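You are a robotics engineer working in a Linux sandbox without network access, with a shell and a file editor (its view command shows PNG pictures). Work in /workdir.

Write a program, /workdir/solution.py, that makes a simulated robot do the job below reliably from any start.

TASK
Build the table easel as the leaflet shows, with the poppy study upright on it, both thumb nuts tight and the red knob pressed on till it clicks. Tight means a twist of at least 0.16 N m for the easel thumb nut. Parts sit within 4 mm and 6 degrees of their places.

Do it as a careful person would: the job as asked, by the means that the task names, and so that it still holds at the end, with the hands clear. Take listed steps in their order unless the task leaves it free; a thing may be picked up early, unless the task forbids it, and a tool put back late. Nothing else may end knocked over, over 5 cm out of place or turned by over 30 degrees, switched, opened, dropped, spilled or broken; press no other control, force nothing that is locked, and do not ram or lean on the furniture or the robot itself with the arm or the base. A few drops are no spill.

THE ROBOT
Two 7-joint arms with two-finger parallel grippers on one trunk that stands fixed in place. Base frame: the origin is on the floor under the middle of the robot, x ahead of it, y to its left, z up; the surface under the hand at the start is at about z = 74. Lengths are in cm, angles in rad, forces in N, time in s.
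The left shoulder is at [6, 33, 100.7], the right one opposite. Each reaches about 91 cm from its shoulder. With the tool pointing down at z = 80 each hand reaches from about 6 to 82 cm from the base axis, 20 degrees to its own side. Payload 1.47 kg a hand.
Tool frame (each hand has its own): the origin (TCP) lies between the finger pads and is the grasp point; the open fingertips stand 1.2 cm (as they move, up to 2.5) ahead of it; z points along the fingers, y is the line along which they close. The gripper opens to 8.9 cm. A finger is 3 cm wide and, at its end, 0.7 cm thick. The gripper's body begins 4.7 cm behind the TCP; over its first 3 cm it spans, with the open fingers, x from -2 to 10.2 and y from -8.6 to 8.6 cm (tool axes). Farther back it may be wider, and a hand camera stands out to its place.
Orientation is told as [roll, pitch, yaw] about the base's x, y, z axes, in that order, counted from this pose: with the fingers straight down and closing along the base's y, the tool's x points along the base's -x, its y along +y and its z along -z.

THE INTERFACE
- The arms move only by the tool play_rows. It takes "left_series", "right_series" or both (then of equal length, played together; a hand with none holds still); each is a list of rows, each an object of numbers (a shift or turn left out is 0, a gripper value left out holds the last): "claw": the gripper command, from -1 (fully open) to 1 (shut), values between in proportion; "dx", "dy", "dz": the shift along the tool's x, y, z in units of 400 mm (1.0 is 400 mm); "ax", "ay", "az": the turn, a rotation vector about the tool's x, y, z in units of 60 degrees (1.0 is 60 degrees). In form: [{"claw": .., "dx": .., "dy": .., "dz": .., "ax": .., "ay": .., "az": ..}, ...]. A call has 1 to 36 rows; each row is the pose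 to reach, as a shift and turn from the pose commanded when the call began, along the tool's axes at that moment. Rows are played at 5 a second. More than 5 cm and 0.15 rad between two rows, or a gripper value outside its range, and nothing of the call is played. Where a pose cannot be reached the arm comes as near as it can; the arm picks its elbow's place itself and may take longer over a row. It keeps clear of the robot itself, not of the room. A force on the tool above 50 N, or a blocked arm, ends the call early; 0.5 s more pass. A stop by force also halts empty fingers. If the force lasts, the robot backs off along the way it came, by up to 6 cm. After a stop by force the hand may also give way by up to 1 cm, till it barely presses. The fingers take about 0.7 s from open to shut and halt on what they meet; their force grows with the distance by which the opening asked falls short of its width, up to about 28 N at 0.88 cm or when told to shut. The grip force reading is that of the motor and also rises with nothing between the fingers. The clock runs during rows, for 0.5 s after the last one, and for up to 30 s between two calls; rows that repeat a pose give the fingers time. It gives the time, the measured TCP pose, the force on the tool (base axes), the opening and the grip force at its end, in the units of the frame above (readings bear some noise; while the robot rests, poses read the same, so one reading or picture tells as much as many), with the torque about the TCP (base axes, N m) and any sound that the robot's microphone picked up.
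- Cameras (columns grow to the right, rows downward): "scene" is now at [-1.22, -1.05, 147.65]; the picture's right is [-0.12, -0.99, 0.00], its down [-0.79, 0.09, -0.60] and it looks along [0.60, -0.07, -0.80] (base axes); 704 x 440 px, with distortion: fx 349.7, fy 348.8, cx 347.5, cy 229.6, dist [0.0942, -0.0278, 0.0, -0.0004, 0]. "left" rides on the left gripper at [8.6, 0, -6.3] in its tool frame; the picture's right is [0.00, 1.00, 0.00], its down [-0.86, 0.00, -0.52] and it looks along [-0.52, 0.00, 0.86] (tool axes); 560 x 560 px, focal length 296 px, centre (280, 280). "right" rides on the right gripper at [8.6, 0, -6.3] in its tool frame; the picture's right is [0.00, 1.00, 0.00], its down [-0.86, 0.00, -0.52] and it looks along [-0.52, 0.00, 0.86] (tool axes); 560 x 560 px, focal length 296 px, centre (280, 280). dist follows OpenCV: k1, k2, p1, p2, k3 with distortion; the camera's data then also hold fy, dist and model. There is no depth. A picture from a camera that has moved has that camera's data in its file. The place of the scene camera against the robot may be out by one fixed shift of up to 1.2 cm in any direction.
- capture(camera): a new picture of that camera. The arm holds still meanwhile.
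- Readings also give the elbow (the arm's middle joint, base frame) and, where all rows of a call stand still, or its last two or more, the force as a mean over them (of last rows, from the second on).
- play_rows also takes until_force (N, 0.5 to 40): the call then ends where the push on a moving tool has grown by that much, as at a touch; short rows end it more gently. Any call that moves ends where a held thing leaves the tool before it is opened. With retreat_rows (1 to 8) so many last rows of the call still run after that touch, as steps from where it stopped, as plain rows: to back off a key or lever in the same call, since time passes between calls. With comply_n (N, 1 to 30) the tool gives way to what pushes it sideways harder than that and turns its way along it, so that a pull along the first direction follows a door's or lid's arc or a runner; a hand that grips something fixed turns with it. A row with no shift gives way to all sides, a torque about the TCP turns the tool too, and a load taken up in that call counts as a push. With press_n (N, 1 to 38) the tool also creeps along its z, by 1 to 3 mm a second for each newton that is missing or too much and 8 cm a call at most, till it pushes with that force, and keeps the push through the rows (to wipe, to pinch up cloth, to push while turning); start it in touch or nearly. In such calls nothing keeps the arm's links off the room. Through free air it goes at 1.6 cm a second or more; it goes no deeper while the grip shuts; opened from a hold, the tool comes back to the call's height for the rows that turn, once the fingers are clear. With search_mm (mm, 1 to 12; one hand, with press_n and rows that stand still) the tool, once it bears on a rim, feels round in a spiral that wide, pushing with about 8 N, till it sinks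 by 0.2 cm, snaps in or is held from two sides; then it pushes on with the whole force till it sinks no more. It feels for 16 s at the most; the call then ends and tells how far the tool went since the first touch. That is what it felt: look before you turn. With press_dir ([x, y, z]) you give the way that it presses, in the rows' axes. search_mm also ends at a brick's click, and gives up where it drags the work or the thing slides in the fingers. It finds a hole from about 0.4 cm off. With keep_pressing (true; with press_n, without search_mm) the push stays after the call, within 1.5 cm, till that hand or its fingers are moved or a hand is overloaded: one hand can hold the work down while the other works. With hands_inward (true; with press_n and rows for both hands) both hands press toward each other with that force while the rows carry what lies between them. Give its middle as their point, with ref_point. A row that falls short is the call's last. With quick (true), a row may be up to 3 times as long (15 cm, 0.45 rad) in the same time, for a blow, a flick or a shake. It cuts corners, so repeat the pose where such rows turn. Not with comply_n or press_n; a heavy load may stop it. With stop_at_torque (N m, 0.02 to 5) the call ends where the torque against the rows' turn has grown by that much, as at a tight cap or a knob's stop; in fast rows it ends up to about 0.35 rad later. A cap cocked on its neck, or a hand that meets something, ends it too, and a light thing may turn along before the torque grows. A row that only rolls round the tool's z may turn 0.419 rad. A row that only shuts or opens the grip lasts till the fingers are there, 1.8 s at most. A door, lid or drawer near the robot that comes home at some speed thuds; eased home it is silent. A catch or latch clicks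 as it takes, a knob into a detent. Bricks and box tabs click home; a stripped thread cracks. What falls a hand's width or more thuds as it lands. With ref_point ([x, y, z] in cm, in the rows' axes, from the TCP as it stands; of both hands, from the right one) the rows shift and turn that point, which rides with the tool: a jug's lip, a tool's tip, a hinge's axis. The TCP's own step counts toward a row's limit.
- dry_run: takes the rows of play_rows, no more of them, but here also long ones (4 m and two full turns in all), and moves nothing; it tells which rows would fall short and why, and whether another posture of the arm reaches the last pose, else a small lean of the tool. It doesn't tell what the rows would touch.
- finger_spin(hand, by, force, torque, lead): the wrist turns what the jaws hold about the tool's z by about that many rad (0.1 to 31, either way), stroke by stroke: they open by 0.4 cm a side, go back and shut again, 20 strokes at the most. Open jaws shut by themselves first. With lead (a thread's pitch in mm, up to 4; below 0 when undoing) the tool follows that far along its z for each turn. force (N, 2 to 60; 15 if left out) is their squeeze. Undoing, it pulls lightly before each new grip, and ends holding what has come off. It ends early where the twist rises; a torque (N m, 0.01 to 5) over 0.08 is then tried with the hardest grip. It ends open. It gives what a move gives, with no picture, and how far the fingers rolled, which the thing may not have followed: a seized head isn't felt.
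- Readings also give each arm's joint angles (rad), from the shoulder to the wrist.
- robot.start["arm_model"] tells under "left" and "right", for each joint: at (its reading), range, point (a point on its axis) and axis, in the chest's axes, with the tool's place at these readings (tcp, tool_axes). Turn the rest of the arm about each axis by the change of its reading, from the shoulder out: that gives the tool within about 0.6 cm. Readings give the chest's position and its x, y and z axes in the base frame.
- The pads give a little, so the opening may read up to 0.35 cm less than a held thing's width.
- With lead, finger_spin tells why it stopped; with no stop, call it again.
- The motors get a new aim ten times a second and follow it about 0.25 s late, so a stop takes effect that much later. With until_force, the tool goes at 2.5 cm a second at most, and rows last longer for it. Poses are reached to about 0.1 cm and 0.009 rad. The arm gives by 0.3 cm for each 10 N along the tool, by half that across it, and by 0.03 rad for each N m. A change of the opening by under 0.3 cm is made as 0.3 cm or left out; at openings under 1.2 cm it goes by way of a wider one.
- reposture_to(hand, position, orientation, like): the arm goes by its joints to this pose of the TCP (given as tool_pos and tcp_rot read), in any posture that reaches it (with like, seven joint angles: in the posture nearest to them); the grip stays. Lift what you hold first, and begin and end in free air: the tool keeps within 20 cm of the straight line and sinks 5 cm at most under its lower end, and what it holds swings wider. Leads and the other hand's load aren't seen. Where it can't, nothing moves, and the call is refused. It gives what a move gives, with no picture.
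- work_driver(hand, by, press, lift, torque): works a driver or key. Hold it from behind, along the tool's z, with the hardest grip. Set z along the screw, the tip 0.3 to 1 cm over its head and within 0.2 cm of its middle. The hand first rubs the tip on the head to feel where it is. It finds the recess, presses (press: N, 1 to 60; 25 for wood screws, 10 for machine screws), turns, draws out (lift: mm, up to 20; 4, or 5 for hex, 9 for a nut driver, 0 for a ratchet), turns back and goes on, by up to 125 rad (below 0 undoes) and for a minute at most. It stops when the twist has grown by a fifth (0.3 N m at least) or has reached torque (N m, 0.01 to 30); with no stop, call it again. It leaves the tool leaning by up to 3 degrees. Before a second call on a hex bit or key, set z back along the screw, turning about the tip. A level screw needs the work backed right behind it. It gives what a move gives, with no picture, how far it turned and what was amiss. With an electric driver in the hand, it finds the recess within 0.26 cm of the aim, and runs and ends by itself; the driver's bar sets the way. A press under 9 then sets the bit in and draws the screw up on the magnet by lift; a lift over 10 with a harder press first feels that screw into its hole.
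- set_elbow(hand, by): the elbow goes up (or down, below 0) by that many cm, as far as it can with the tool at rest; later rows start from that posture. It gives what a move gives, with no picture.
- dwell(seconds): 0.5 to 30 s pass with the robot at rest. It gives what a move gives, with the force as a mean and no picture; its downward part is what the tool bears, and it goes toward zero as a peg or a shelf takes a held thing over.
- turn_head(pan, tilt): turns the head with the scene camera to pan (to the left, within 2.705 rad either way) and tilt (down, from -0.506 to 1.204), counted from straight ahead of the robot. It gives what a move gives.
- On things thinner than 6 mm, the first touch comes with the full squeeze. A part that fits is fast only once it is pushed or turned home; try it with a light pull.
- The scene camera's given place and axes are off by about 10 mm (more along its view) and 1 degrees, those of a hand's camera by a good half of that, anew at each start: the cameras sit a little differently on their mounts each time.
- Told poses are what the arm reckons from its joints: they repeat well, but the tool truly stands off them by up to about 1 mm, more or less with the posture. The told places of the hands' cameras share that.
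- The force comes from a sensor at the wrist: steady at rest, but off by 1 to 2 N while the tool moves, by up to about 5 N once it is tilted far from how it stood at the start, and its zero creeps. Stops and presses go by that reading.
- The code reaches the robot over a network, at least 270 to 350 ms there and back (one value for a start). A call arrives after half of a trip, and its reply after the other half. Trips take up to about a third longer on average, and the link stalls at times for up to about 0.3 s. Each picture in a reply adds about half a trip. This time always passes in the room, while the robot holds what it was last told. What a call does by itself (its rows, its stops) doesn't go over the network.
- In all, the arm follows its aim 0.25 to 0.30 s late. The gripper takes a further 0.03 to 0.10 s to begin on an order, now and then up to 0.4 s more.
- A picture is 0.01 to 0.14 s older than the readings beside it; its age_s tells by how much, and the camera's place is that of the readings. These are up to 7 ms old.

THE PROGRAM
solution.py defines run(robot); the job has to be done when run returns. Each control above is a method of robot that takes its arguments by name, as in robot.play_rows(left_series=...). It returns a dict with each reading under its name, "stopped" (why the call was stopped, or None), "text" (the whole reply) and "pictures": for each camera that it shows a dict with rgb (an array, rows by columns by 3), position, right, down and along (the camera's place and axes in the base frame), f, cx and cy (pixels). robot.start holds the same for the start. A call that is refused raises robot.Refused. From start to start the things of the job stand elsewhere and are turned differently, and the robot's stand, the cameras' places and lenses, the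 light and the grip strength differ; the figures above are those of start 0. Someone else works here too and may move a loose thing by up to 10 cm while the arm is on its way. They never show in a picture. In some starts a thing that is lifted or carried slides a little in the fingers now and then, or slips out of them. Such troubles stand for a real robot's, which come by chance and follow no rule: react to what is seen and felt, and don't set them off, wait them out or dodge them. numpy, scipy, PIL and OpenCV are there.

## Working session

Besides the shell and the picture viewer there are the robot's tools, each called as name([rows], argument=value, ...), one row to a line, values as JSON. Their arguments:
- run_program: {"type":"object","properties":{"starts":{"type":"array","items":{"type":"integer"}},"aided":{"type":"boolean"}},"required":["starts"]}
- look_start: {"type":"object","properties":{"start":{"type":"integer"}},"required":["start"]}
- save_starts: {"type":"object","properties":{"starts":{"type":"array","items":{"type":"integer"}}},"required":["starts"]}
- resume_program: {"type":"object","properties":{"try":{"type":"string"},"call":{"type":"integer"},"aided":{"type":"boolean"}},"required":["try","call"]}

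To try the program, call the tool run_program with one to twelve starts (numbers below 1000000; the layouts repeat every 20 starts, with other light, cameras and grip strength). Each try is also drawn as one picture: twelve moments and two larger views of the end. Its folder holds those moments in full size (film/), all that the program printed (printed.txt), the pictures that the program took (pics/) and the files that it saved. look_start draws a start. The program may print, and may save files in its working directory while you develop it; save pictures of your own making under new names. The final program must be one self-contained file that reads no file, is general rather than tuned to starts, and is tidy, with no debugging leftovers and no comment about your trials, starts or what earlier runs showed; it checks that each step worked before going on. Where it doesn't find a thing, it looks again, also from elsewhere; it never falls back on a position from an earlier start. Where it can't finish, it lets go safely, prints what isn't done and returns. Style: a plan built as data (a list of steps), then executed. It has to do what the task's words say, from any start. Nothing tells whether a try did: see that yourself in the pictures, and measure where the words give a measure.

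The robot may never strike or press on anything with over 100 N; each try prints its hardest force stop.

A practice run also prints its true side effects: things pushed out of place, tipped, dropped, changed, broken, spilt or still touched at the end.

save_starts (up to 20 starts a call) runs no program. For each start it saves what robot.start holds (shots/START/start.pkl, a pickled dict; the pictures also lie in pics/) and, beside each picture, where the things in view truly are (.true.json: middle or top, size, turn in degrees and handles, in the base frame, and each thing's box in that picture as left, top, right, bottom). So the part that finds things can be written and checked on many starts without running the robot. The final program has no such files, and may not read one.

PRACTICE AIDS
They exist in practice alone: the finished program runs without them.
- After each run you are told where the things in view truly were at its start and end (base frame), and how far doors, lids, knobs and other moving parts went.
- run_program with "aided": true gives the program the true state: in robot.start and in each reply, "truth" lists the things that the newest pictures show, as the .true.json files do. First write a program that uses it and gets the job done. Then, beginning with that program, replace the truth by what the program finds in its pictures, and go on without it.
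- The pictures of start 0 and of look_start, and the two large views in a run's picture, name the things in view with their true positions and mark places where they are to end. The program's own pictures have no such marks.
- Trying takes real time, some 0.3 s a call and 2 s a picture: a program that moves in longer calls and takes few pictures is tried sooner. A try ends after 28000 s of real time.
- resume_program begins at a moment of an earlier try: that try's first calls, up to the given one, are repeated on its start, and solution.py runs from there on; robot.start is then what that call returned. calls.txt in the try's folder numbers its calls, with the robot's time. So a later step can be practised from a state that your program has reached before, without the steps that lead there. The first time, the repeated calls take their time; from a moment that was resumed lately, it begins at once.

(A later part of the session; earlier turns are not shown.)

```bash
cd /workdir; pkill -f fk.sh; pkill xargs; pkill -f fake.py; cp -r src src_026pre; cat > v/tidy1.py <<'E'
import sys; sys.path.insert(0,'/workdir')
from ed import sub
sub('a_math.py','"""The axes of T, turned just enough to share one of their own directions with the other pose."""','"""The axes of T, turned just enough to share one of their own directions with the other."""')
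sub('a_math.py','''The hand cameras are calibrated on the easel base. Every part is found by its
colour and outline and then located by fitting its edges. A part is gripped in a way that suits
both its pick-up and its place, lined up with its place by sight, and pushed home by feel.
Lengths''','''The hand cameras are calibrated on the easel base. Every part is found by its colour and outline
and then located by fitting its edges. A part is gripped in a way that suits both its pick-up and
its place, lined up with its place by sight, pushed home by feel and checked by sight. The job
itself is the list PLAN near the end of the file; run() carries it out.

Lengths''')
sub('b_shapes.py','def spread(n):','def even_ranks(n):')
sub('b_shapes.py','''        self.edges = np.vstack([self.edges, np.column_stack(columns + [spread(n), [spacing] * n])])
''','''        columns += [even_ranks(n), [spacing] * n]
        self.edges = np.vstack([self.edges, np.column_stack(columns)])
''')
sub('d_vision.py','''        sample = sample[::1 + len(sample) // 600] if len(sample) else coarse[::3, ::3].reshape(-1, 3)
''','''        sample = sample[::1 + len(sample) // 600]
        if not len(sample):
            sample = coarse[::3, ::3].reshape(-1, 3)
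''')
sub('d_vision.py','''        along = (normals[:, ::-1] * (1, -1))[:, None]
        grids = [np.float32(grid + k * along) for k in (-1.3, 0, 1.3)]''','''        tangents = (normals[:, ::-1] * (1, -1))[:, None]
        grids = [np.float32(grid + k * tangents) for k in (-1.3, 0, 1.3)]''')
sub('d_vision.py','''        flat = local[:, :2] / local[:, 2:]
        t = self.tangents @ T[:3, :3].T @ C[:3, :3]
        normals = unit(t[:, :2] - flat * t[:, 2:])[:, ::-1] * (1, -1)
        pull = np.column_stack([normals, -(normals * flat).sum(1)]) * self.view.f / local[:, 2:]''','''        image = local[:, :2] / local[:, 2:]
        t = self.tangents @ T[:3, :3].T @ C[:3, :3]
        normals = unit(t[:, :2] - image * t[:, 2:])[:, ::-1] * (1, -1)
        pull = np.column_stack([normals, -(normals * image).sum(1)]) * self.view.f / local[:, 2:]''')
sub('d_vision.py','return self.view.f * flat + self.view.centre','return self.view.f * image + self.view.centre')
sub('e_arm.py','''        flat = np.maximum(0.45 - abs(q[:, 5]), 0)
        slope = 2 * self.NATURAL * q + 8 * over
        slope[:, 5] -= 8 * flat * np.sign(q[:, 5])
        return (self.NATURAL * q ** 2 + 4 * over ** 2).sum(1) + 4 * flat ** 2, slope''','''        straight = np.maximum(0.45 - abs(q[:, 5]), 0)
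        slope = 2 * self.NATURAL * q + 8 * over
        slope[:, 5] -= 8 * straight * np.sign(q[:, 5])
        return (self.NATURAL * q ** 2 + 4 * over ** 2).sum(1) + 4 * straight ** 2, slope''')
sub('e_arm.py','''        along = unit(b - a)
        across = unit(np.cross(axes[:, [3, 3, 3, 5]], along))
        half = np.zeros(a.shape) + [[6.5, 8.5, 6.0], [6.0, 8.5, 5.0], [5.0, 5.5, 3.5], [4.6, 6.0, 4.2]]
        half[..., 2] += np.linalg.norm(b - a, axis=2) / 2
        return Boxes((a + b) / 2, np.stack([across, np.cross(along, across), along], 3), half)''','''        onward = unit(b - a)
        across = unit(np.cross(axes[:, [3, 3, 3, 5]], onward))
        half = np.zeros(a.shape) + self.GIRTHS
        half[..., 2] += np.linalg.norm(b - a, axis=2) / 2
        return Boxes((a + b) / 2, np.stack([across, np.cross(onward, across), onward], 3), half)''')
sub('e_arm.py','''    LEVER = 25.0
''','''    GIRTHS = ((6.5, 8.5, 6.0), (6.0, 8.5, 5.0), (5.0, 5.5, 3.5), (4.6, 6.0, 4.2))
    LEVER = 25.0
''')
sub('e_arm.py','"""Makes a call; tells whether it was taken. One that was broken off may have moved the arm."""','"""Makes a call; tells whether it was taken. One that was broken off may have moved."""')
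sub('f_parts.py','''    shape = Shape().block((-0.8, -0.8, 0), (0.8, 0.8, 17.3)).rod(0.27, 17.3, 19.7, ends=(False, True))
''','''    shape = Shape().block((-0.8, -0.8, 0), (0.8, 0.8, 17.3))
    shape.rod(0.27, 17.3, 19.7, ends=(False, True))
''')
sub('f_parts.py','''    return shape.solid((-10, -2.55, 1.3), (10, -2.05, 2.2)).solid((-10, -1.25, 1.3), (10, -0.75, 2.2))
''','''    shape.solid((-10, -2.55, 1.3), (10, -2.05, 2.2))
    return shape.solid((-10, -1.25, 1.3), (10, -0.75, 2.2))
''')
sub('f_parts.py','''    return Shape().rod(1.0, 0, 0.3).ring(0 * Z, -Z, 0.34, hole=True).ring(0.3 * Z, Z, 0.34, hole=True)
''','''    shape = Shape().rod(1.0, 0, 0.3)
    return shape.ring(0 * Z, -Z, 0.34, hole=True).ring(0.3 * Z, Z, 0.34, hole=True)
''')
sub('f_parts.py','''    shape.hull = Boxes.of(((-21.2, 0, 0), (21.2, 2, 31))).at(slope) + Boxes.of(((-21.2, 0, 0), (21.2, 15, 1)))
''','''    shape.hull = Boxes.of(((-21.2, 0, 0), (21.2, 2, 31))).at(slope)
    shape.hull += Boxes.of(((-21.2, 0, 0), (21.2, 15, 1)))
''')
sub('f_parts.py','''                    found += grips([point + (min(height - 0.15, 1.2) - short) * down], down,
                                   (side, -side), 2 * half, {0: 0, 0.45: 1, -0.45: 1, 0.8: 2, -0.8: 2},
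                                   SPARE + 2.2 + abs(share) + dip, 0.35 + 0.15 * (self.half.max() > 3),
                                   dip * (height < 0.5), corner=True)''','''                    found += grips([point + (min(height - 0.15, 1.2) - short) * down], down,
                                   (side, -side), 2 * half, leans, SPARE + 2.2 + abs(share) + dip,
                                   play, dip * (height < 0.5), corner=True)''')
sub('f_parts.py','''        up, spin, found = T[2, :3], SAME, []
''','''        up, spin, found = T[2, :3], SAME, []
        leans, play = {0: 0, 0.45: 1, -0.45: 1, 0.8: 2, -0.8: 2}, 0.35 + 0.15 * (self.half.max() > 3)
''')
sub('f_parts.py','''        leans, play = {0: 0, 0.45: 1, -0.45: 1, 0.8: 2, -0.8: 2}, 0.35 + 0.15 * (self.half.max() > 3)
''','''        leans = {0: 0, 0.45: 1, -0.45: 1, 0.8: 2, -0.8: 2}
        play = 0.5 if self.half.max() > 3 else 0.35
''')
sub('f_parts.py','''        grips([(0, 0, 2.3)], -Z, (X,), 4.4, CUPS) + grips([(0, 0, 2.0)], Z, (X,), 4.4, LEANS, SPARE)),
''','''        grips([(0, 0, 2.3)], -Z, (X,), 4.4, CUPS)
        + grips([(0, 0, 2.0)], Z, (X,), 4.4, LEANS, SPARE)),
''')
sub('f_parts.py','''        grips([(0, 0, 2.6)], -Z, (X,), 3.6, CUPS) + grips([(0, 0, 2.2)], Z, (X,), 3.6, LEANS, SPARE)),
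''','''        grips([(0, 0, 2.6)], -Z, (X,), 3.6, CUPS)
        + grips([(0, 0, 2.2)], Z, (X,), 3.6, LEANS, SPARE)),
''')
sub('g_scene.py','''            shown = view.shows(colour) * (clear if alike is None else view.clear_of(view.robot + alike))
''','''            telling = clear if alike is None else view.clear_of(view.robot + alike)
            shown = view.shows(colour) * telling
''')
sub('g_scene.py','''        cells = np.rint((points @ axes.transpose(0, 2, 1) + middles[:, None] - self.ORIGIN) / self.SCALE)
        cells = np.clip(np.int32(cells), 0, np.array(self.share.shape) - 1)''','''        cells = (points @ axes.transpose(0, 2, 1) + middles[:, None] - self.ORIGIN) / self.SCALE
        cells = np.clip(np.int32(np.rint(cells)), 0, np.array(self.share.shape) - 1)''')
sub('g_scene.py','''            turns = Rotation.from_rotvec(random.normal(size=middles.shape) * size * 1.5 * kind.swing)
            tried = axes @ turns.as_matrix(), middles + random.normal(size=middles.shape) * size / 2
            new = self.likeness(points, *tried)
            better = new > score
            axes[better], middles[better], score[better] = tried[0][better], tried[1][better], new[better]
''','''            turns = random.normal(size=middles.shape) * size * 1.5 * kind.swing
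            turned = axes @ Rotation.from_rotvec(turns).as_matrix()
            shifted = middles + random.normal(size=middles.shape) * size / 2
            new = self.likeness(points, turned, shifted)
            up = new > score
            axes[up], middles[up], score[up] = turned[up], shifted[up], new[up]
''')
sub('g_scene.py','''            self.guess.doubt((0.1 * wide, 0.07, 0.08 * wide), (0.012, 0.021 * wide - 0.009, 0.012), 0)
''','''            self.guess.doubt((0.1 * wide, 0.07, 0.08 * wide),
                             (0.012, 0.021 * wide - 0.009, 0.012), 0)
''')
sub('g_scene.py','''            for T, likeness in self.footprints(thing, rest, views):
                yield (Guess(T, (*wide * (0.4 + 0.03 * size), 0.02),
                             (0.002, 0.002, min(wide * 0.5 / size.max(), 0.2))), rest, likeness, True)
''','''            cm = (*wide * (0.4 + 0.03 * size), 0.02)
            rad = (0.002, 0.002, min(wide * 0.5 / size.max(), 0.2))
            for T, likeness in self.footprints(thing, rest, views):
                yield Guess(T, cm, rad), rest, likeness, True
''')
sub('g_scene.py','''        cloud = Cloud(views, kind.colour, self.boxes([thing]).grown(0.3), alike.grown(0.3), self.odds)
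''','''        known = self.boxes([thing])
        cloud = Cloud(views, kind.colour, known.grown(0.3), alike.grown(0.3), self.odds)
''')
sub('h_motion.py','''            clear[grip] = [(tag, tools[tag], grip.cost + 1.5 * max(0.7 - gap.min(), 0))
                           for tag, gap in zip(tags, gaps) if gap.min() > 0.08 and gap[-1] > 0.6]''','''            clear[grip] = [(grip, tag, tools[tag], grip.cost + 1.5 * max(0.7 - free.min(), 0))
                           for tag, free in zip(tags, gaps) if free.min() > 0.08 and free[-1] > 0.6]''')
sub('h_motion.py','''            options = [(grip, *entry) for who, grip in wishes if who is arm for entry in clear[grip]]
''','''            options = [entry for who, grip in wishes if who is arm for entry in clear[grip]]
''')
sub('h_motion.py','''        lengths, options = np.arange(1.0, 21.0), []
        for rank, way in enumerate(unit([back, Z, back + Z, back + 0.5 * inward, Z + inward, inward])):
''','''        ways = unit([back, Z, back + Z, back + 0.5 * inward, Z + inward, inward])
        lengths, options = np.arange(1.0, 21.0), []
        for rank, way in enumerate(ways):
''')
sub('h_motion.py','''        swung = (q[:, None] - np.outer([0.15, 0.3, 0.5], [outward, 0.3, 0, 0, 0, 0, 0])).reshape(-1, 7)
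        return self.gaps(arm, swung, taken)[1].reshape(-1, 3).min(1) < 2.5''','''        swung = q[:, None] - np.outer([0.15, 0.3, 0.5], [outward, 0.3, 0, 0, 0, 0, 0])
        return self.gaps(arm, swung.reshape(-1, 7), taken)[1].reshape(-1, 3).min(1) < 2.5''')
sub('i_handle.py','''        cost = np.repeat(cost, len(yaws)) + 0.5 * (3 - gaps) + self.random.uniform(0, 0.6, len(poses))
''','''        cost = np.repeat(cost, len(yaws)) + 0.5 * (3 - gaps)
        cost += self.random.uniform(0, 0.6, len(poses))
''')
sub('i_handle.py','''            rests = [rest for rest in kind.rests if kind.suited(nows, rest) and kind.suited(laters, rest)]
''','''            rests = [rest for rest in kind.rests
                     if kind.suited(nows, rest) and kind.suited(laters, rest)]
''')
sub('i_handle.py','''            sweep = hand_boxes(grip.width + 2 * grip.play).at(spin @ along(grip.T, -grip.T[:3, 2], (0, 3, 7)))
''','''            approach = spin @ along(grip.T, -grip.T[:3, 2], (0, 3, 7))
            sweep = hand_boxes(grip.width + 2 * grip.play).at(approach)
''')
sub('i_handle.py','''                postures, total = self.postures(taker, hovers, obstacles)
''','''                theirs, total = self.postures(taker, hovers, obstacles)
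''')
sub('i_handle.py','hovers[k], postures[k], total[k], tag))','hovers[k], theirs[k], total[k], tag))')
sub('j_build.py','''        self.arm.move(self.at(self.depth(), line), self.at(depth, line), step=step, until_force=force)
''','''        goals = self.at(self.depth(), line), self.at(depth, line)
        self.arm.move(*goals, step=step, until_force=force)
''')
sub('j_build.py','''                self.push(depth, force, step, pose(radius * moved(turn(self.way, angle), side)) @ line)
''','''                aside = pose(radius * moved(turn(self.way, angle), side))
                self.push(depth, force, step, aside @ line)
''')
sub('j_build.py','''        for goal in goals:
            for dx, dy, turned in [(None, None, 0.5), (0, 5, 0), (0, -5, 0)] + list(
                    itertools.product((-8, -4), (-4, 0, 4), (0, 0.3))):
                via = (start + goal) / 2 if dx is None else start + (dx, dy, turned * (goal - start)[2])
                length = np.linalg.norm((via - start)[:2]) + np.linalg.norm((goal - via)[:2])
                yield (0.05 * length + 0.3 * (dx is not None),
                       np.vstack([start + share * (via - start), via + share * (goal - via)]))
''','''        detours = [(0, 5, 0), (0, -5, 0), *itertools.product((-8, -4), (-4, 0, 4), (0, 0.3))]
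        for goal in goals:
            vias = [(start + goal) / 2, *start + np.multiply(detours, (1, 1, goal[2] - start[2]))]
            for k, via in enumerate(vias):
                length = np.linalg.norm((via - start)[:2]) + np.linalg.norm((goal - via)[:2])
                yield (0.05 * length + 0.3 * (k > 0),
                       np.vstack([start + share * (via - start), via + share * (goal - via)]))
''')
sub('j_build.py','''        best = costs.reshape(len(goals), -1).argmin(1) + np.arange(len(goals)) * len(costs) // len(goals)
''','''        by_goal = costs.reshape(len(goals), -1)
        best = by_goal.argmin(1) + np.arange(len(goals)) * by_goal.shape[1]
''')
sub('j_build.py','''        """Moves the parts that would be much harder to take up once the easel stands beside them."""
        stages = [(step.kind, boxes) for step, boxes in self.stages(self.scene.base.T)]
        for thing in self.scene.movable():
            kind, parts = thing.kind, thing.T @ np.array(thing.kind.turns)
            if thing.shape.hull.at(thing.T).touch(self.work_room):
                now, then = (min((s.cost for s in self.stances(self.wishes(kind), parts, thing.exit, boxes)),
                                 default=HOPELESS) for boxes in (stages[0][1], dict(stages)[kind.name]))
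                if then > now + 2.5:
                    LOG("making room", kind.name, now, then)
                    self.shift_thing(thing, self.work_room)
''','''        """Moves the parts that would be much harder to take up with the easel beside them."""
        def effort(thing, boxes):
            parts = thing.T @ np.array(thing.kind.turns)
            found = self.stances(self.wishes(thing.kind), parts, thing.exit, boxes)
            return found[0].cost if found else HOPELESS

        stages = [(step.kind, boxes) for step, boxes in self.stages(self.scene.base.T)]
        for thing in self.scene.movable():
            if (thing.shape.hull.at(thing.T).touch(self.work_room) and
                    effort(thing, dict(stages)[thing.kind.name]) > effort(thing, stages[0][1]) + 2.5):
                LOG("making room", thing.kind.name)
                self.shift_thing(thing, self.work_room)
''')
sub('j_build.py','''            if (thing.shape.hull.at(thing.T).touch(self.work_room) and
                    effort(thing, dict(stages)[thing.kind.name]) > effort(thing, stages[0][1]) + 2.5):
''','''            now, then = stages[0][1], dict(stages)[thing.kind.name]
            if (thing.shape.hull.at(thing.T).touch(self.work_room)
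                    and effort(thing, then) > effort(thing, now) + 2.5):
''')
sub('j_build.py','''        while promise.min() < 100 and len(tried) < (4 if min(tried, default=[99])[0] < HOPELESS else 14):
            k = promise.argmin()
            tried.append((costs[k] + self.rehearse(sites[k]), k))
''','''        while promise.min() < 100 and len(tried) < 14:
            k = promise.argmin()
            tried.append((costs[k] + self.rehearse(sites[k]), k))
            if len(tried) >= 4 and min(tried)[0] < HOPELESS:
                break
''')
sub('j_build.py','''                keep = (abs(local[:, :2]).max(1) < 0.85 * local[:, 2]) & ~(fixed + hands).hide(edge, eye)
                pull = unit(np.cross(tangents, edge - eye)) * 500 / np.linalg.norm(local, axis=1)[:, None]
''','''                keep = abs(local[:, :2]).max(1) < 0.85 * local[:, 2]
                keep &= ~(fixed + hands).hide(edge, eye)
                pull = unit(np.cross(tangents, edge - eye))
                pull *= 500 / np.linalg.norm(local, axis=1, keepdims=True)
''')
sub('j_build.py','''        spread = np.ptp(points, axis=0).max()

        def flaw(tool):
            return 40 * self.blindness([(holder, arm.opening), (tool, WIDE_OPEN)], subjects, points, way)
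''','''        spread = np.ptp(points, axis=0).max()

        def flaw(tool):
            hands = (holder, arm.opening), (tool, WIDE_OPEN)
            return 40 * self.blindness(hands, subjects, points, way)
''')
E
python3 v/tidy1.py && python3 final.py; cat > v/unused.py <<'E'
import ast,re,collections
s=open('/workdir/v/final.py').read(); t=ast.parse(s)
names=collections.Counter(re.findall(r'[A-Za-z_]\w*',s))
for n in ast.walk(t):
    if isinstance(n,(ast.FunctionDef,ast.ClassDef)) and names[n.name]<2: print('unused def',n.name)
    if isinstance(n,ast.FunctionDef):
        st={x.id for x in ast.walk(n) if isinstance(x,ast.Name) and isinstance(x.ctx,ast.Store)}|{a.arg for a in n.args.args}
        ld={x.id for x in ast.walk(n) if isinstance(x,ast.Name) and isinstance(x.ctx,ast.Load)}
        for h in ast.walk(n):
            if isinstance(h,ast.ExceptHandler) and h.name: st.add(h.name)
        u=st-ld-{'_','self','cls'}
        if u: print('unused in',n.name,u)
        top={x.name for x in t.body if isinstance(x,(ast.FunctionDef,ast.ClassDef))}|{'O','X','Y','Z'}
        if st&top: print('shadow',n.name,st&top)
for n in t.body:
    if isinstance(n,ast.Assign):
        for x in ast.walk(n):
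            if isinstance(x,ast.Name) and isinstance(x.ctx,ast.Store) and names[x.id]<2: print('unused const',x.id)
attrs=collections.Counter((x.attr,type(x.ctx).__name__) for x in ast.walk(t) if isinstance(x,ast.Attribute))
for (a,c) in attrs:
    if c=='Store' and (a,'Load') not in attrs: print('attr never read',a)
E
python3 v/unused.py
```

```text
2925 lines
unused def __add__
unused def __getitem__
shadow outline {'run'}
unused def __post_init__
attr never read force
```

```bash
cd /workdir; python3 - <<'E'
from ed import sub
sub('b_shapes.py','''                    run = b - a + (other - near) * normal
                    points.append(a + near * normal + (np.arange(n)[:, None] + 0.5) / n * run)
                    tangents.append(np.tile(unit(run), (n, 1)))''','''                    slant = b - a + (other - near) * normal
                    points.append(a + near * normal + (np.arange(n)[:, None] + 0.5) / n * slant)
                    tangents.append(np.tile(unit(slant), (n, 1)))''')
sub('e_arm.py','''        self.force = np.array(value["contact_force"], float)
''','')
sub('e_arm.py','"force", self.force,','"force", np.array(self.reply[self.side + "_contact_force"]),')
sub('j_build.py','stance.arm.force,','stance.arm.reply[stance.arm.side + "_contact_force"],')
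E
python3 final.py; (./fk.sh $(ls v/scene*.pkl | tr -dc '0-9\n') > v/fk.out 2>&1 &); ls runs | tr '\n' ' '; echo; grep -H "TROUBLE.*\(slipped\|no longer\)" runs/*/dbg.txt | grep -v "in put_in" | awk -F'[/: ]+' '{print $2, $(NF-5), $(NF-6)}' | awk '{print $1,$2,$3}' | sort | uniq -c | awk '{printf "%s ", $0; if (NR%3==0) print ""}'
```

```text
2924 lines
002_start12 003_start12 004_start12 005_start11 005_start13 006_start0 006_start1 006_start14 006_start16 006_start2 006_start3 006_start4 006_start5 006_start6 006_start7 006_start8 006_start9 007_start5 007_start7 008_start0 008_start10 008_start11 008_start12 008_start13 008_start15 008_start17 008_start18 008_start19 009_start2 009_start3 009_start9 010_start3 011_start9 012_start2 012_start3 012_start9 013_start9 014_start9 015_start9 016_start20 016_start21 016_start25 016_start28 016_start30 016_start31 016_start32 016_start33 016_start35 016_start37 016_start38 016_start39 017_start32 018_start32 019_start40 019_start41 019_start42 019_start43 019_start44 019_start45 019_start46 019_start47 019_start48 019_start49 019_start50 019_start51 020_start52 020_start53 020_start54 020_start55 020_start56 020_start57 020_start58 020_start59 020_start60 020_start61 020_start62 020_start63 021_start63 022_start64 022_start65 022_start66 022_start67 022_start68 022_start69 022_start70 022_start71 022_start72 022_start73 022_start74 022_start75 023_start100 023_start101 023_start102 023_start103 023_start104 023_start105 023_start106 023_start107 023_start108 023_start109 023_start110 023_start111 024_start0 025_start76 025_start77 025_start78 025_start79 025_start80 025_start81 025_start82 025_start83 025_start84 025_start85 025_start86 025_start87 
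      1 015_start9 beaker the       1 016_start31 ledge the       1 016_start32 ledge the 
      1 019_start44 brace the       1 019_start44 knob the       1 019_start44 ledge the 
      1 019_start48 upright the       2 019_start49 ledge the       1 020_start53 ledge the 
      1 020_start53 mast the       1 020_start56 ledge the       1 020_start60 nut the 
      1 020_start61 pin the       1 020_start62 nut the       2 020_start63 pin the 
      1 022_start64 pin the       1 022_start65 ledge the       1 022_start66 study the 
      1 022_start74 nut the       1 023_start100 brace the       1 023_start100 clamp the 
      1 023_start100 is ledge       3 023_start100 knob the       2 023_start100 ledge the 
      1 023_start100 mast the       2 023_start100 nut the       1 023_start100 study the 
      1 023_start100 upright the       2 023_start100 washer the       1 023_start101 pin the 
      1 023_start101 washer the       2 023_start102 mast the       1 023_start102 pot the 
      1 023_start102 study the       1 023_start102 washer the       1 023_start103 brace the 
      1 023_start103 mast the       1 023_start103 nut the       2 023_start103 pin the 
      1 023_start103 washer the       1 023_start104 brace the       1 023_start104 clamp the 
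      1 023_start104 knob the       1 023_start104 nut the       1 023_start104 pin the 
      1 023_start104 rail the       1 023_start104 study the       1 023_start104 upright the 
      1 023_start105 knob the       1 023_start105 mast the       1 023_start105 nut the 
      1 023_start105 rail the       1 023_start105 washer the       1 023_start106 beaker the 
      1 023_start106 clamp the       1 023_start106 nut the       1 023_start106 study the 
      2 023_start106 upright the       1 023_start107 ledge the       2 023_start107 pin the 
      1 023_start108 ledge the       1 023_start108 pin the       1 023_start108 rail the 
      2 023_start108 washer the       1 023_start109 beaker the       1 023_start109 brace the 
      1 023_start109 clamp the       1 023_start109 is ledge       1 023_start109 knob the 
      1 023_start109 ledge the       2 023_start109 nut the       1 023_start109 pin the 
      1 023_start109 study the       2 023_start109 washer the       1 023_start110 brace the 
      1 023_start110 clamp the       1 023_start110 knob the       1 023_start110 nut the 
      1 023_start110 pin the       1 023_start110 upright the       1 023_start110 washer the 
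      1 023_start111 clamp the       1 023_start111 knob the       1 023_start111 nut the 
      1 023_start111 rail the       2 023_start111 washer the       1 025_start76 base the 
      1 025_start78 ledge the       1 025_start78 mast the       2 025_start81 pin the 
      1 025_start81 study the 
```

```bash
cd /workdir; cat x_corner.py; cat x_stress.py; cat sl.sh
```

```text
def run(robot):
    global _START
    robot = _ROBOT[0] = Logged(robot); _START = robot.start
    b = Builder(robot); sc = b.scene
    def tell(what):
        r = robot.capture(camera=arm.side)
        print(what, "opening", round(arm.opening, 2), [t for t in r.get("truth", []) if "study" in str(t.get("name"))][:1], flush=True)
    try:
        b.take_stock(); save_state(b, "stock")
        study = sc.every("study")[0]; kind = study.kind
        s = b.picks(study, b.wishes(kind))[0]; arm = s.arm
        b.take(study, s)
        spots = b.spots(study, Boxes(), kind.rests[0])[1:200]
        parts = [shift(0, 0, 0.4) @ P @ turn(X, PI / 2 - 0.5) for P in spots]
        st = b.stances({(arm, b.held(arm)): 0}, parts, 8 * Z, sc.boxes([study]))[0]
        b.travel(arm, st.hover, st.q, st.sweep()); arm.move(st.T)
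        arm.load = None; arm.set_fingers(WIDE_OPEN); arm.move(arm.aim @ shift(0, 0, -6))
        study.set(spots[st.tag]); b.relocate(study, study.T[:3, 3]); tell("flat")
        for width in (7.6, 5.5, 7.6):
            corner = []
            for sx, sz in itertools.product((-1, 1), repeat=2):
                u = unit((-sx, 0, -sz))
                p = np.array((6.2 * sx, 0.1, 6.9 + 6.9 * sz)) + u * (width / 2 - 1.35)
                corner += grips([p], Y, (u, -u), width, {0: 0}, play=0.6, dip=0.3)
            s = b.picks(study, list(itertools.product(b.arms, corner)))[0]; arm = s.arm
            b.travel(arm, s.hover, s.q, s.sweep()); sc.confirms(b.look(arm), study)
            goal = study.T @ s.grip.T
            arm.move(pose(2 * Z) @ goal, opening=width + 1.2); arm.move(goal, step=0.5, until_force=5)
            arm.move(goal @ shift(0, 0, 0.3), step=0.07, until_force=2); tell("down")
            arm.set_fingers(0); tell("shut"); arm.play([arm.aim] * 5); tell("rest")
            down = arm.aim
            arm.move(pose(1.5 * Z) @ down, step=0.5); tell("1.5 up")
            arm.move(pose(10 * Z) @ down); tell("10 up")
            arm.play([arm.aim] * 15); tell("later")
            arm.move(pose(0.3 * Z) @ down, step=0.5, until_force=4)
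            arm.set_fingers(WIDE_OPEN); arm.move(pose(10 * Z) @ down)
            b.relocate(study, study.T[:3, 3])
    except Exception as e:
        print(traceback.format_exc())
# development only: fault injection, to practise the recovery (never part of the final program)
ODDS = dict(pin=0.35, washer=0.4, nut=0.35, study=0.5, clamp=0.4, knob=0.5, pot=0.35, beaker=0.35,
            brace=0.15, upright=0.25, mast=0.3, rail=0.3, ledge=0.25)
_RND = []; _DROPPED = set()
def rnd():
    if not _RND: _RND.append(np.random.default_rng(int(abs(np.sum(_START["pictures"]["left"]["rgb"][::7, ::7].astype(int))))))
    return _RND[0]
def drop(arm, how):
    LOG("INJECT drop", arm.load.kind.name, how, arm.load.T[:3, 3])
    name = arm.load.kind.name; _DROPPED.add(arm.load)
    arm.play([arm.aim], min(arm.grip.width + 1.0, WIDE_OPEN))
    raise Trouble(f"the {name} slipped out of the fingers")
_take = Handler.take
def take(self, thing, stance):
    arm = stance.arm; arm.doomed = False
    if thing in _DROPPED or rnd().random() > ODDS[thing.kind.name]: return _take(self, thing, stance)
    if rnd().random() < 0.33:
        ok = _take(self, thing, stance); arm.doomed = ok; return ok
    way = thing.exit
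    if not self.grasp(thing, stance): return False
    arm.move(pose(unit(way)) @ arm.aim, pose(way * rnd().uniform(0.37, 1)) @ arm.aim)
    drop(arm, "lift")
Handler.take = take
_swing = Arm.swing
def swing(self, q, goal=None):
    if self.load and getattr(self, "doomed", False):
        self.doomed = False
        _swing(self, self.joints + rnd().uniform(0.1, 0.7) * (q - self.joints))
        drop(self, "swing")
    return _swing(self, q, goal)
Arm.swing = swing
def _cap(self, other):
    if _ROBOT[0].t > 3300: raise Impasse("dev time limit")
    v = _capture(self, other); v.call = _ROBOT[0].n; return v
Arm.capture = _cap
_save = save_state
def save_state(b, name):
    with contextlib.suppress(ValueError): _save(b, name)
_do = Builder.do
def do(self, step):
    sc = self.scene
    mine = [t for t in sc.movable() if t.kind.name == step.kind]
    if mine and rnd().random() < 0.1:
        t = mine[0]
        for _ in range(50):
            a, r = rnd().uniform(0, 2 * PI), rnd().uniform(2, 10); m = pose(moved(t.T, t.kind.middle))
            T = shift(r * np.cos(a), r * np.sin(a), 0) @ m @ turn(Z, rnd().uniform(-0.4, 0.4)) @ inv(m) @ t.T
            if not t.shape.hull.at(T).touch(sc.boxes([t]), 1.5) and T[0, 3] < 75:
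                LOG("INJECT shift", step.kind, t.T[:3, 3], T[:3, 3]); t.set(T); break
    try: _do(self, step)
    except Impasse as e:
        LOG("STRESS FAIL", step.name, e); print("failed:", step.name, e)
        if step.kind in ("base", "upright", "ledge", "mast", "rail") or "dev time" in str(e): raise
        self.stand_down()
        for t in [t for t in sc.every(step.kind) if not t.carrier and (not t.guess or not t.level)][:1]: sc.things.remove(t)
        self.built[step.name] = sc.base
Builder.do = do
#!/bin/bash
# event list of runs
for r in "$@"; do echo "== $r"; grep -E "INJECT|STRESS|TROUBLE|GAVE UP|CRASH|found again|missed|hand over|making room|review:|clearing" runs/$r/dbg.txt | cut -c1-130 | awk '{k=$0; sub(/^ *[0-9]+ +[0-9.]+ /,"",k); if (k!=p) print; p=k}'; done
```

```bash
cd /workdir; for r in 022_start66 025_start81 023_start100 023_start102 023_start104 023_start106 023_start109; do ./sl.sh $r | grep -E "==|study" | head -8; done; grep -h "STATE stock" -B3 runs/025_start76/dbg.txt | cut -c1-200; python3 - <<'E'
import pickle,glob,numpy as np
np.set_printoptions(precision=1,suppress=True)
for f in sorted(glob.glob('/workdir/runs/025_*/state_base.pkl')):
    s=pickle.load(open(f,'rb')); 
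    P=lambda k:(s['things'][k][1][0]@s['things'][k][2])
    print(f[14:25],round(s['edge'],1),'site',s['site'],'stand',P(2)[:3,3],round(np.arctan2(P(2)[1,0],P(2)[0,0]),2),'tray',P(4)[:3,3], 'top y', (np.flatnonzero(s['top'].any(0))[[0,-1]]*.3-78))
E
```

```text
== 022_start66
 489 1102.2 TROUBLE the study slipped out of the fingers
 501 1119.8 found again: study [ 92.497 -39.917  81.74 ] [-0.687  0.691 -0.222] False
 538 1214.2 TROUBLE the study cannot be found
 591 1349.4 TROUBLE no hand can get at the study
== 025_start81
 780 1823.5 TROUBLE the study slipped out of the fingers
 792 1841.6 found again: study [ 62.345 -45.307  74.476] [ 0.015 -0.009  1.   ] True
== 023_start100
 299  549.9 review: study is doubtful
 939 2124.1 TROUBLE the study slipped out of the fingers
 951 2141.1 found again: study [ 60.405 -36.34   74.472] [-0.001  0.008  1.   ] True
 974 2198.1 found again: study [ 60.377 -36.39   74.581] [-0.001 -0.01   1.   ] True
== 023_start102
 632 1361.1 TROUBLE the study slipped out of the fingers
 668 1448.9 TROUBLE the study cannot be found
 691 1507.1 found again: study [ 60.292 -35.832  76.133] [0.286 0.002 0.958] False
== 023_start104
 673 1505.3 INJECT drop study swing [ 69.029 -21.908  84.458]
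 674 1506.6 TROUBLE the study slipped out of the fingers
 711 1596.3 TROUBLE the study cannot be found
 851 1983.1 STRESS FAIL poppy study the study cannot be found
== 023_start106
 661 1452.1 INJECT drop study lift [ 59.497 -27.973  81.725]
 662 1453.4 TROUBLE the study slipped out of the fingers
 674 1470.7 found again: study [ 71.125 -52.774  74.249] [-0. -1. -0.] True
 674 1470.7 TROUBLE no hand can get at the study
 718 1574.6 STRESS FAIL poppy study no hand can get at the study
== 023_start109
 872 1803.8 INJECT drop study swing [ 59.183 -14.924  84.829]
 873 1805.8 TROUBLE the study slipped out of the fingers
 885 1822.4 found again: study [ 72.217 -16.433  74.237] [ 0.001 -1.     0.001] True
 885 1822.4 TROUBLE no hand can get at the study
 930 1930.4 STRESS FAIL poppy study no hand can get at the study
  18   39.6       nut [57.202 37.694 74.001] [ 0. -0.  1.] True 0.528 0.351 0.500 37 0.668
  18   39.6       nut [ 58.517 -54.462  74.648] [ 0. -0.  1.] True 0.660 0.875 0.500 32 1.271
  18   39.6 missing []
  18   39.6 STATE stock
025_start76 34.8 site [54.  -4.   0.3] stand [ 64.4 -28.9  74. ] -1.52 tray [ 47.4 -35.3  74. ] top y [-77.7  50.7]
025_start77 29.7 site [ 59. -10.   0.] stand [ 54.  -32.4  74. ] -1.32 tray [ 36.4 -21.1  74. ] top y [-78.   50.7]
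025_start78 29.7 site [ 59. -10.   0.] stand [ 59.9 -28.2  74. ] -1.17 tray [ 40.1 -27.2  74. ] top y [-77.7  50.7]
025_start79 24.9 site [ 56.5 -10.    0.3] stand [ 59.8 -37.4  74. ] -2.0 tray [ 37.2 -28.3  74. ] top y [-78.   50.7]
025_start80 34.8 site [54.  -1.   0.1] stand [ 60.6 -36.4  74. ] -1.14 tray [ 42.3 -22.2  74. ] top y [-76.2  50.7]
025_start81 24.9 site [ 51.5 -10.    0.3] stand [ 62.1 -45.4  74. ] 1.98 tray [ 32.7 -33.6  74. ] top y [-75.6  50.7]
025_start82 29.7 site [49.  -7.   0.1] stand [ 60.2 -34.1  74. ] -1.55 tray [ 40.2 -29.9  74. ] top y [-78.   50.7]
025_start83 24.9 site [ 49.  -10.    0.1] stand [ 54.8 -37.5  74. ] -1.57 tray [ 33.5 -24.5  74. ] top y [-78.   50.7]
025_start84 39.9 site [56.5 -4.   0. ] stand [ 74.6 -36.1  74. ] -1.73 tray [ 56.9 -26.8  74. ] top y [-78.   50.7]
025_start85 19.8 site [54.  -4.   0.1] stand [ 48.1 -33.4  74. ] -2.12 tray [ 30.3 -20.7  74. ] top y [-78.   50.7]
025_start86 29.7 site [54.  -7.   0.3] stand [ 59.5 -28.   74. ] -1.57 tray [ 42.2 -21.5  74. ] top y [-77.7  50.7]
025_start87 29.7 site [54. -7.  0.] stand [ 62.5 -36.7  74. ] -1.7 tray [ 44.8 -23.7  74. ] top y [-78.   50.7]
```

View /workdir/start0/pics/000_scene.png

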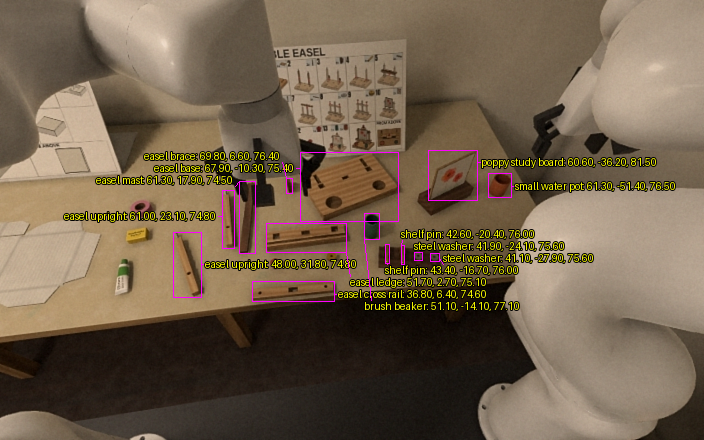

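```bash
cd /workdir; sleep 240; while pgrep -f fake.py >/dev/null; do sleep 5; done; cut -c1-220 v/fk.out
```

```text
      row falls short left [ 62.8 -12.4  98.4] [[ 0.73  1.05 -0.06  0.45 -0.07  1.5   0.7 ]]
      row falls short right [ 33.7 -26.5  81. ] [[-0.59 -0.37  0.53  2.96 -1.84 -0.23 -1.33]]
      row falls short right [ 44.3 -33.2  79.5] [[-1.64 -0.04  1.78  2.88  0.39 -0.19  2.95]]
0 ok | site [51.5 -1.   0. ] t 1026 cpu 35 short 0 risk 5/90 [] ['ledge', 'nut', 'DRAG', '[', ']', 'brace', 'brace']
1 ok | site [ 51.5 -10.    0.3] t 1002 cpu 32 short 0 risk 2/76 [] ['ledge', 'brace', 'DRAG', '[', ']', 'brace']
2 ok | site [56.5 -7.   0. ] t 976 cpu 30 short 0 risk 1/77 [] ['ledge', 'brace', 'DRAG', '[', ']']
3 ok | site [ 49.   -10.     0.15] t 985 cpu 31 short 0 risk 1/82 [] ['ledge', 'DRAG', '[', ']', 'brace']
4 ok | site [56.5 -4.   0. ] t 1075 cpu 31 short 0 risk 2/89 [] ['ledge', 'rail', 'DRAG', '[', ']', 'brace', 'brace', 'clamp', 'knob']
5 ok | site [54.   -4.   -0.15] t 957 cpu 26 short 0 risk 1/76 [] ['DRAG', '[', ']', 'brace']
6 ok | site [54.  -7.   0.3] t 987 cpu 31 short 0 risk 1/85 [] ['ledge', 'DRAG', '[', ']', 'brace']
7 ok | site [51.5  -7.   -0.15] t 1021 cpu 37 short 0 risk 3/85 [] ['ledge', 'brace', 'DRAG', '[', ']', 'brace', 'clamp']
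8 ok | site [54.   -7.   -0.15] t 953 cpu 32 short 0 risk 1/75 [] ['DRAG', '[', 'ledge', ']', 'brace']
9 ok | site [54.   -1.    0.15] t 1078 cpu 35 short 0 risk 4/101 [] ['ledge', 'rail', 'DRAG', '[', ']', 'brace', 'brace', 'clamp']
10 ok | site [59.  -7.  -0.3] t 998 cpu 28 short 0 risk 1/79 [] ['DRAG', '[', ']', 'brace']
11 ok | site [56.5 -4.   0. ] t 929 cpu 24 short 0 risk 0/72 [] ['ledge', 'DRAG', '[', ']']
12 ok | site [49.  -7.   0.3] t 1019 cpu 32 short 0 risk 1/76 [] ['ledge', 'DRAG', '[', ']', 'brace', 'brace']
14 ok | site [54.  2.  0.] t 1024 cpu 33 short 0 risk 5/86 [] ['ledge', 'rail', 'brace', 'DRAG', '[', ']', 'brace']
15 ok | site [ 51.5 -10.    0. ] t 979 cpu 33 short 0 risk 1/81 [] ['ledge', 'DRAG', '[', ']', 'brace']
16 ok | site [54. -4.  0.] t 1121 cpu 40 short 1 risk 3/98 [] ['ledge', 'brace', 'beaker', 'DRAG', 'DRAG', '[', ']', 'brace', 'clamp', 'knob']
17 ok | site [59.  -7.  -0.3] t 943 cpu 29 short 0 risk 1/72 [] ['DRAG', '[', ']', 'brace']
18 ok | site [ 59. -10.   0.] t 939 cpu 29 short 1 risk 2/74 [] ['DRAG', '[', ']', 'brace']
19 ok | site [ 56.5 -10.    0. ] t 927 cpu 29 short 1 risk 1/76 [] ['DRAG', '[', ']']
```

```bash
cd /workdir; python3 - <<'E'
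from ed import sub
sub('j_build.py','''    except (Trouble, Impasse) as reason:
        print(f"Stopped: {reason}.")''','''    except (Trouble, Impasse, robot.Refused) as reason:
        print(f"Stopped: {reason}.")''')
E
python3 mk.py && python3 -c "import ast;ast.parse(open('solution.py').read())" && cp -r src src_026 && tail -3 solution.py
```

```text
    print("done up to", done, "t", robot.t, "wall", round(time.time() - robot.t0))
UNTIL=''
RESUME=''
```

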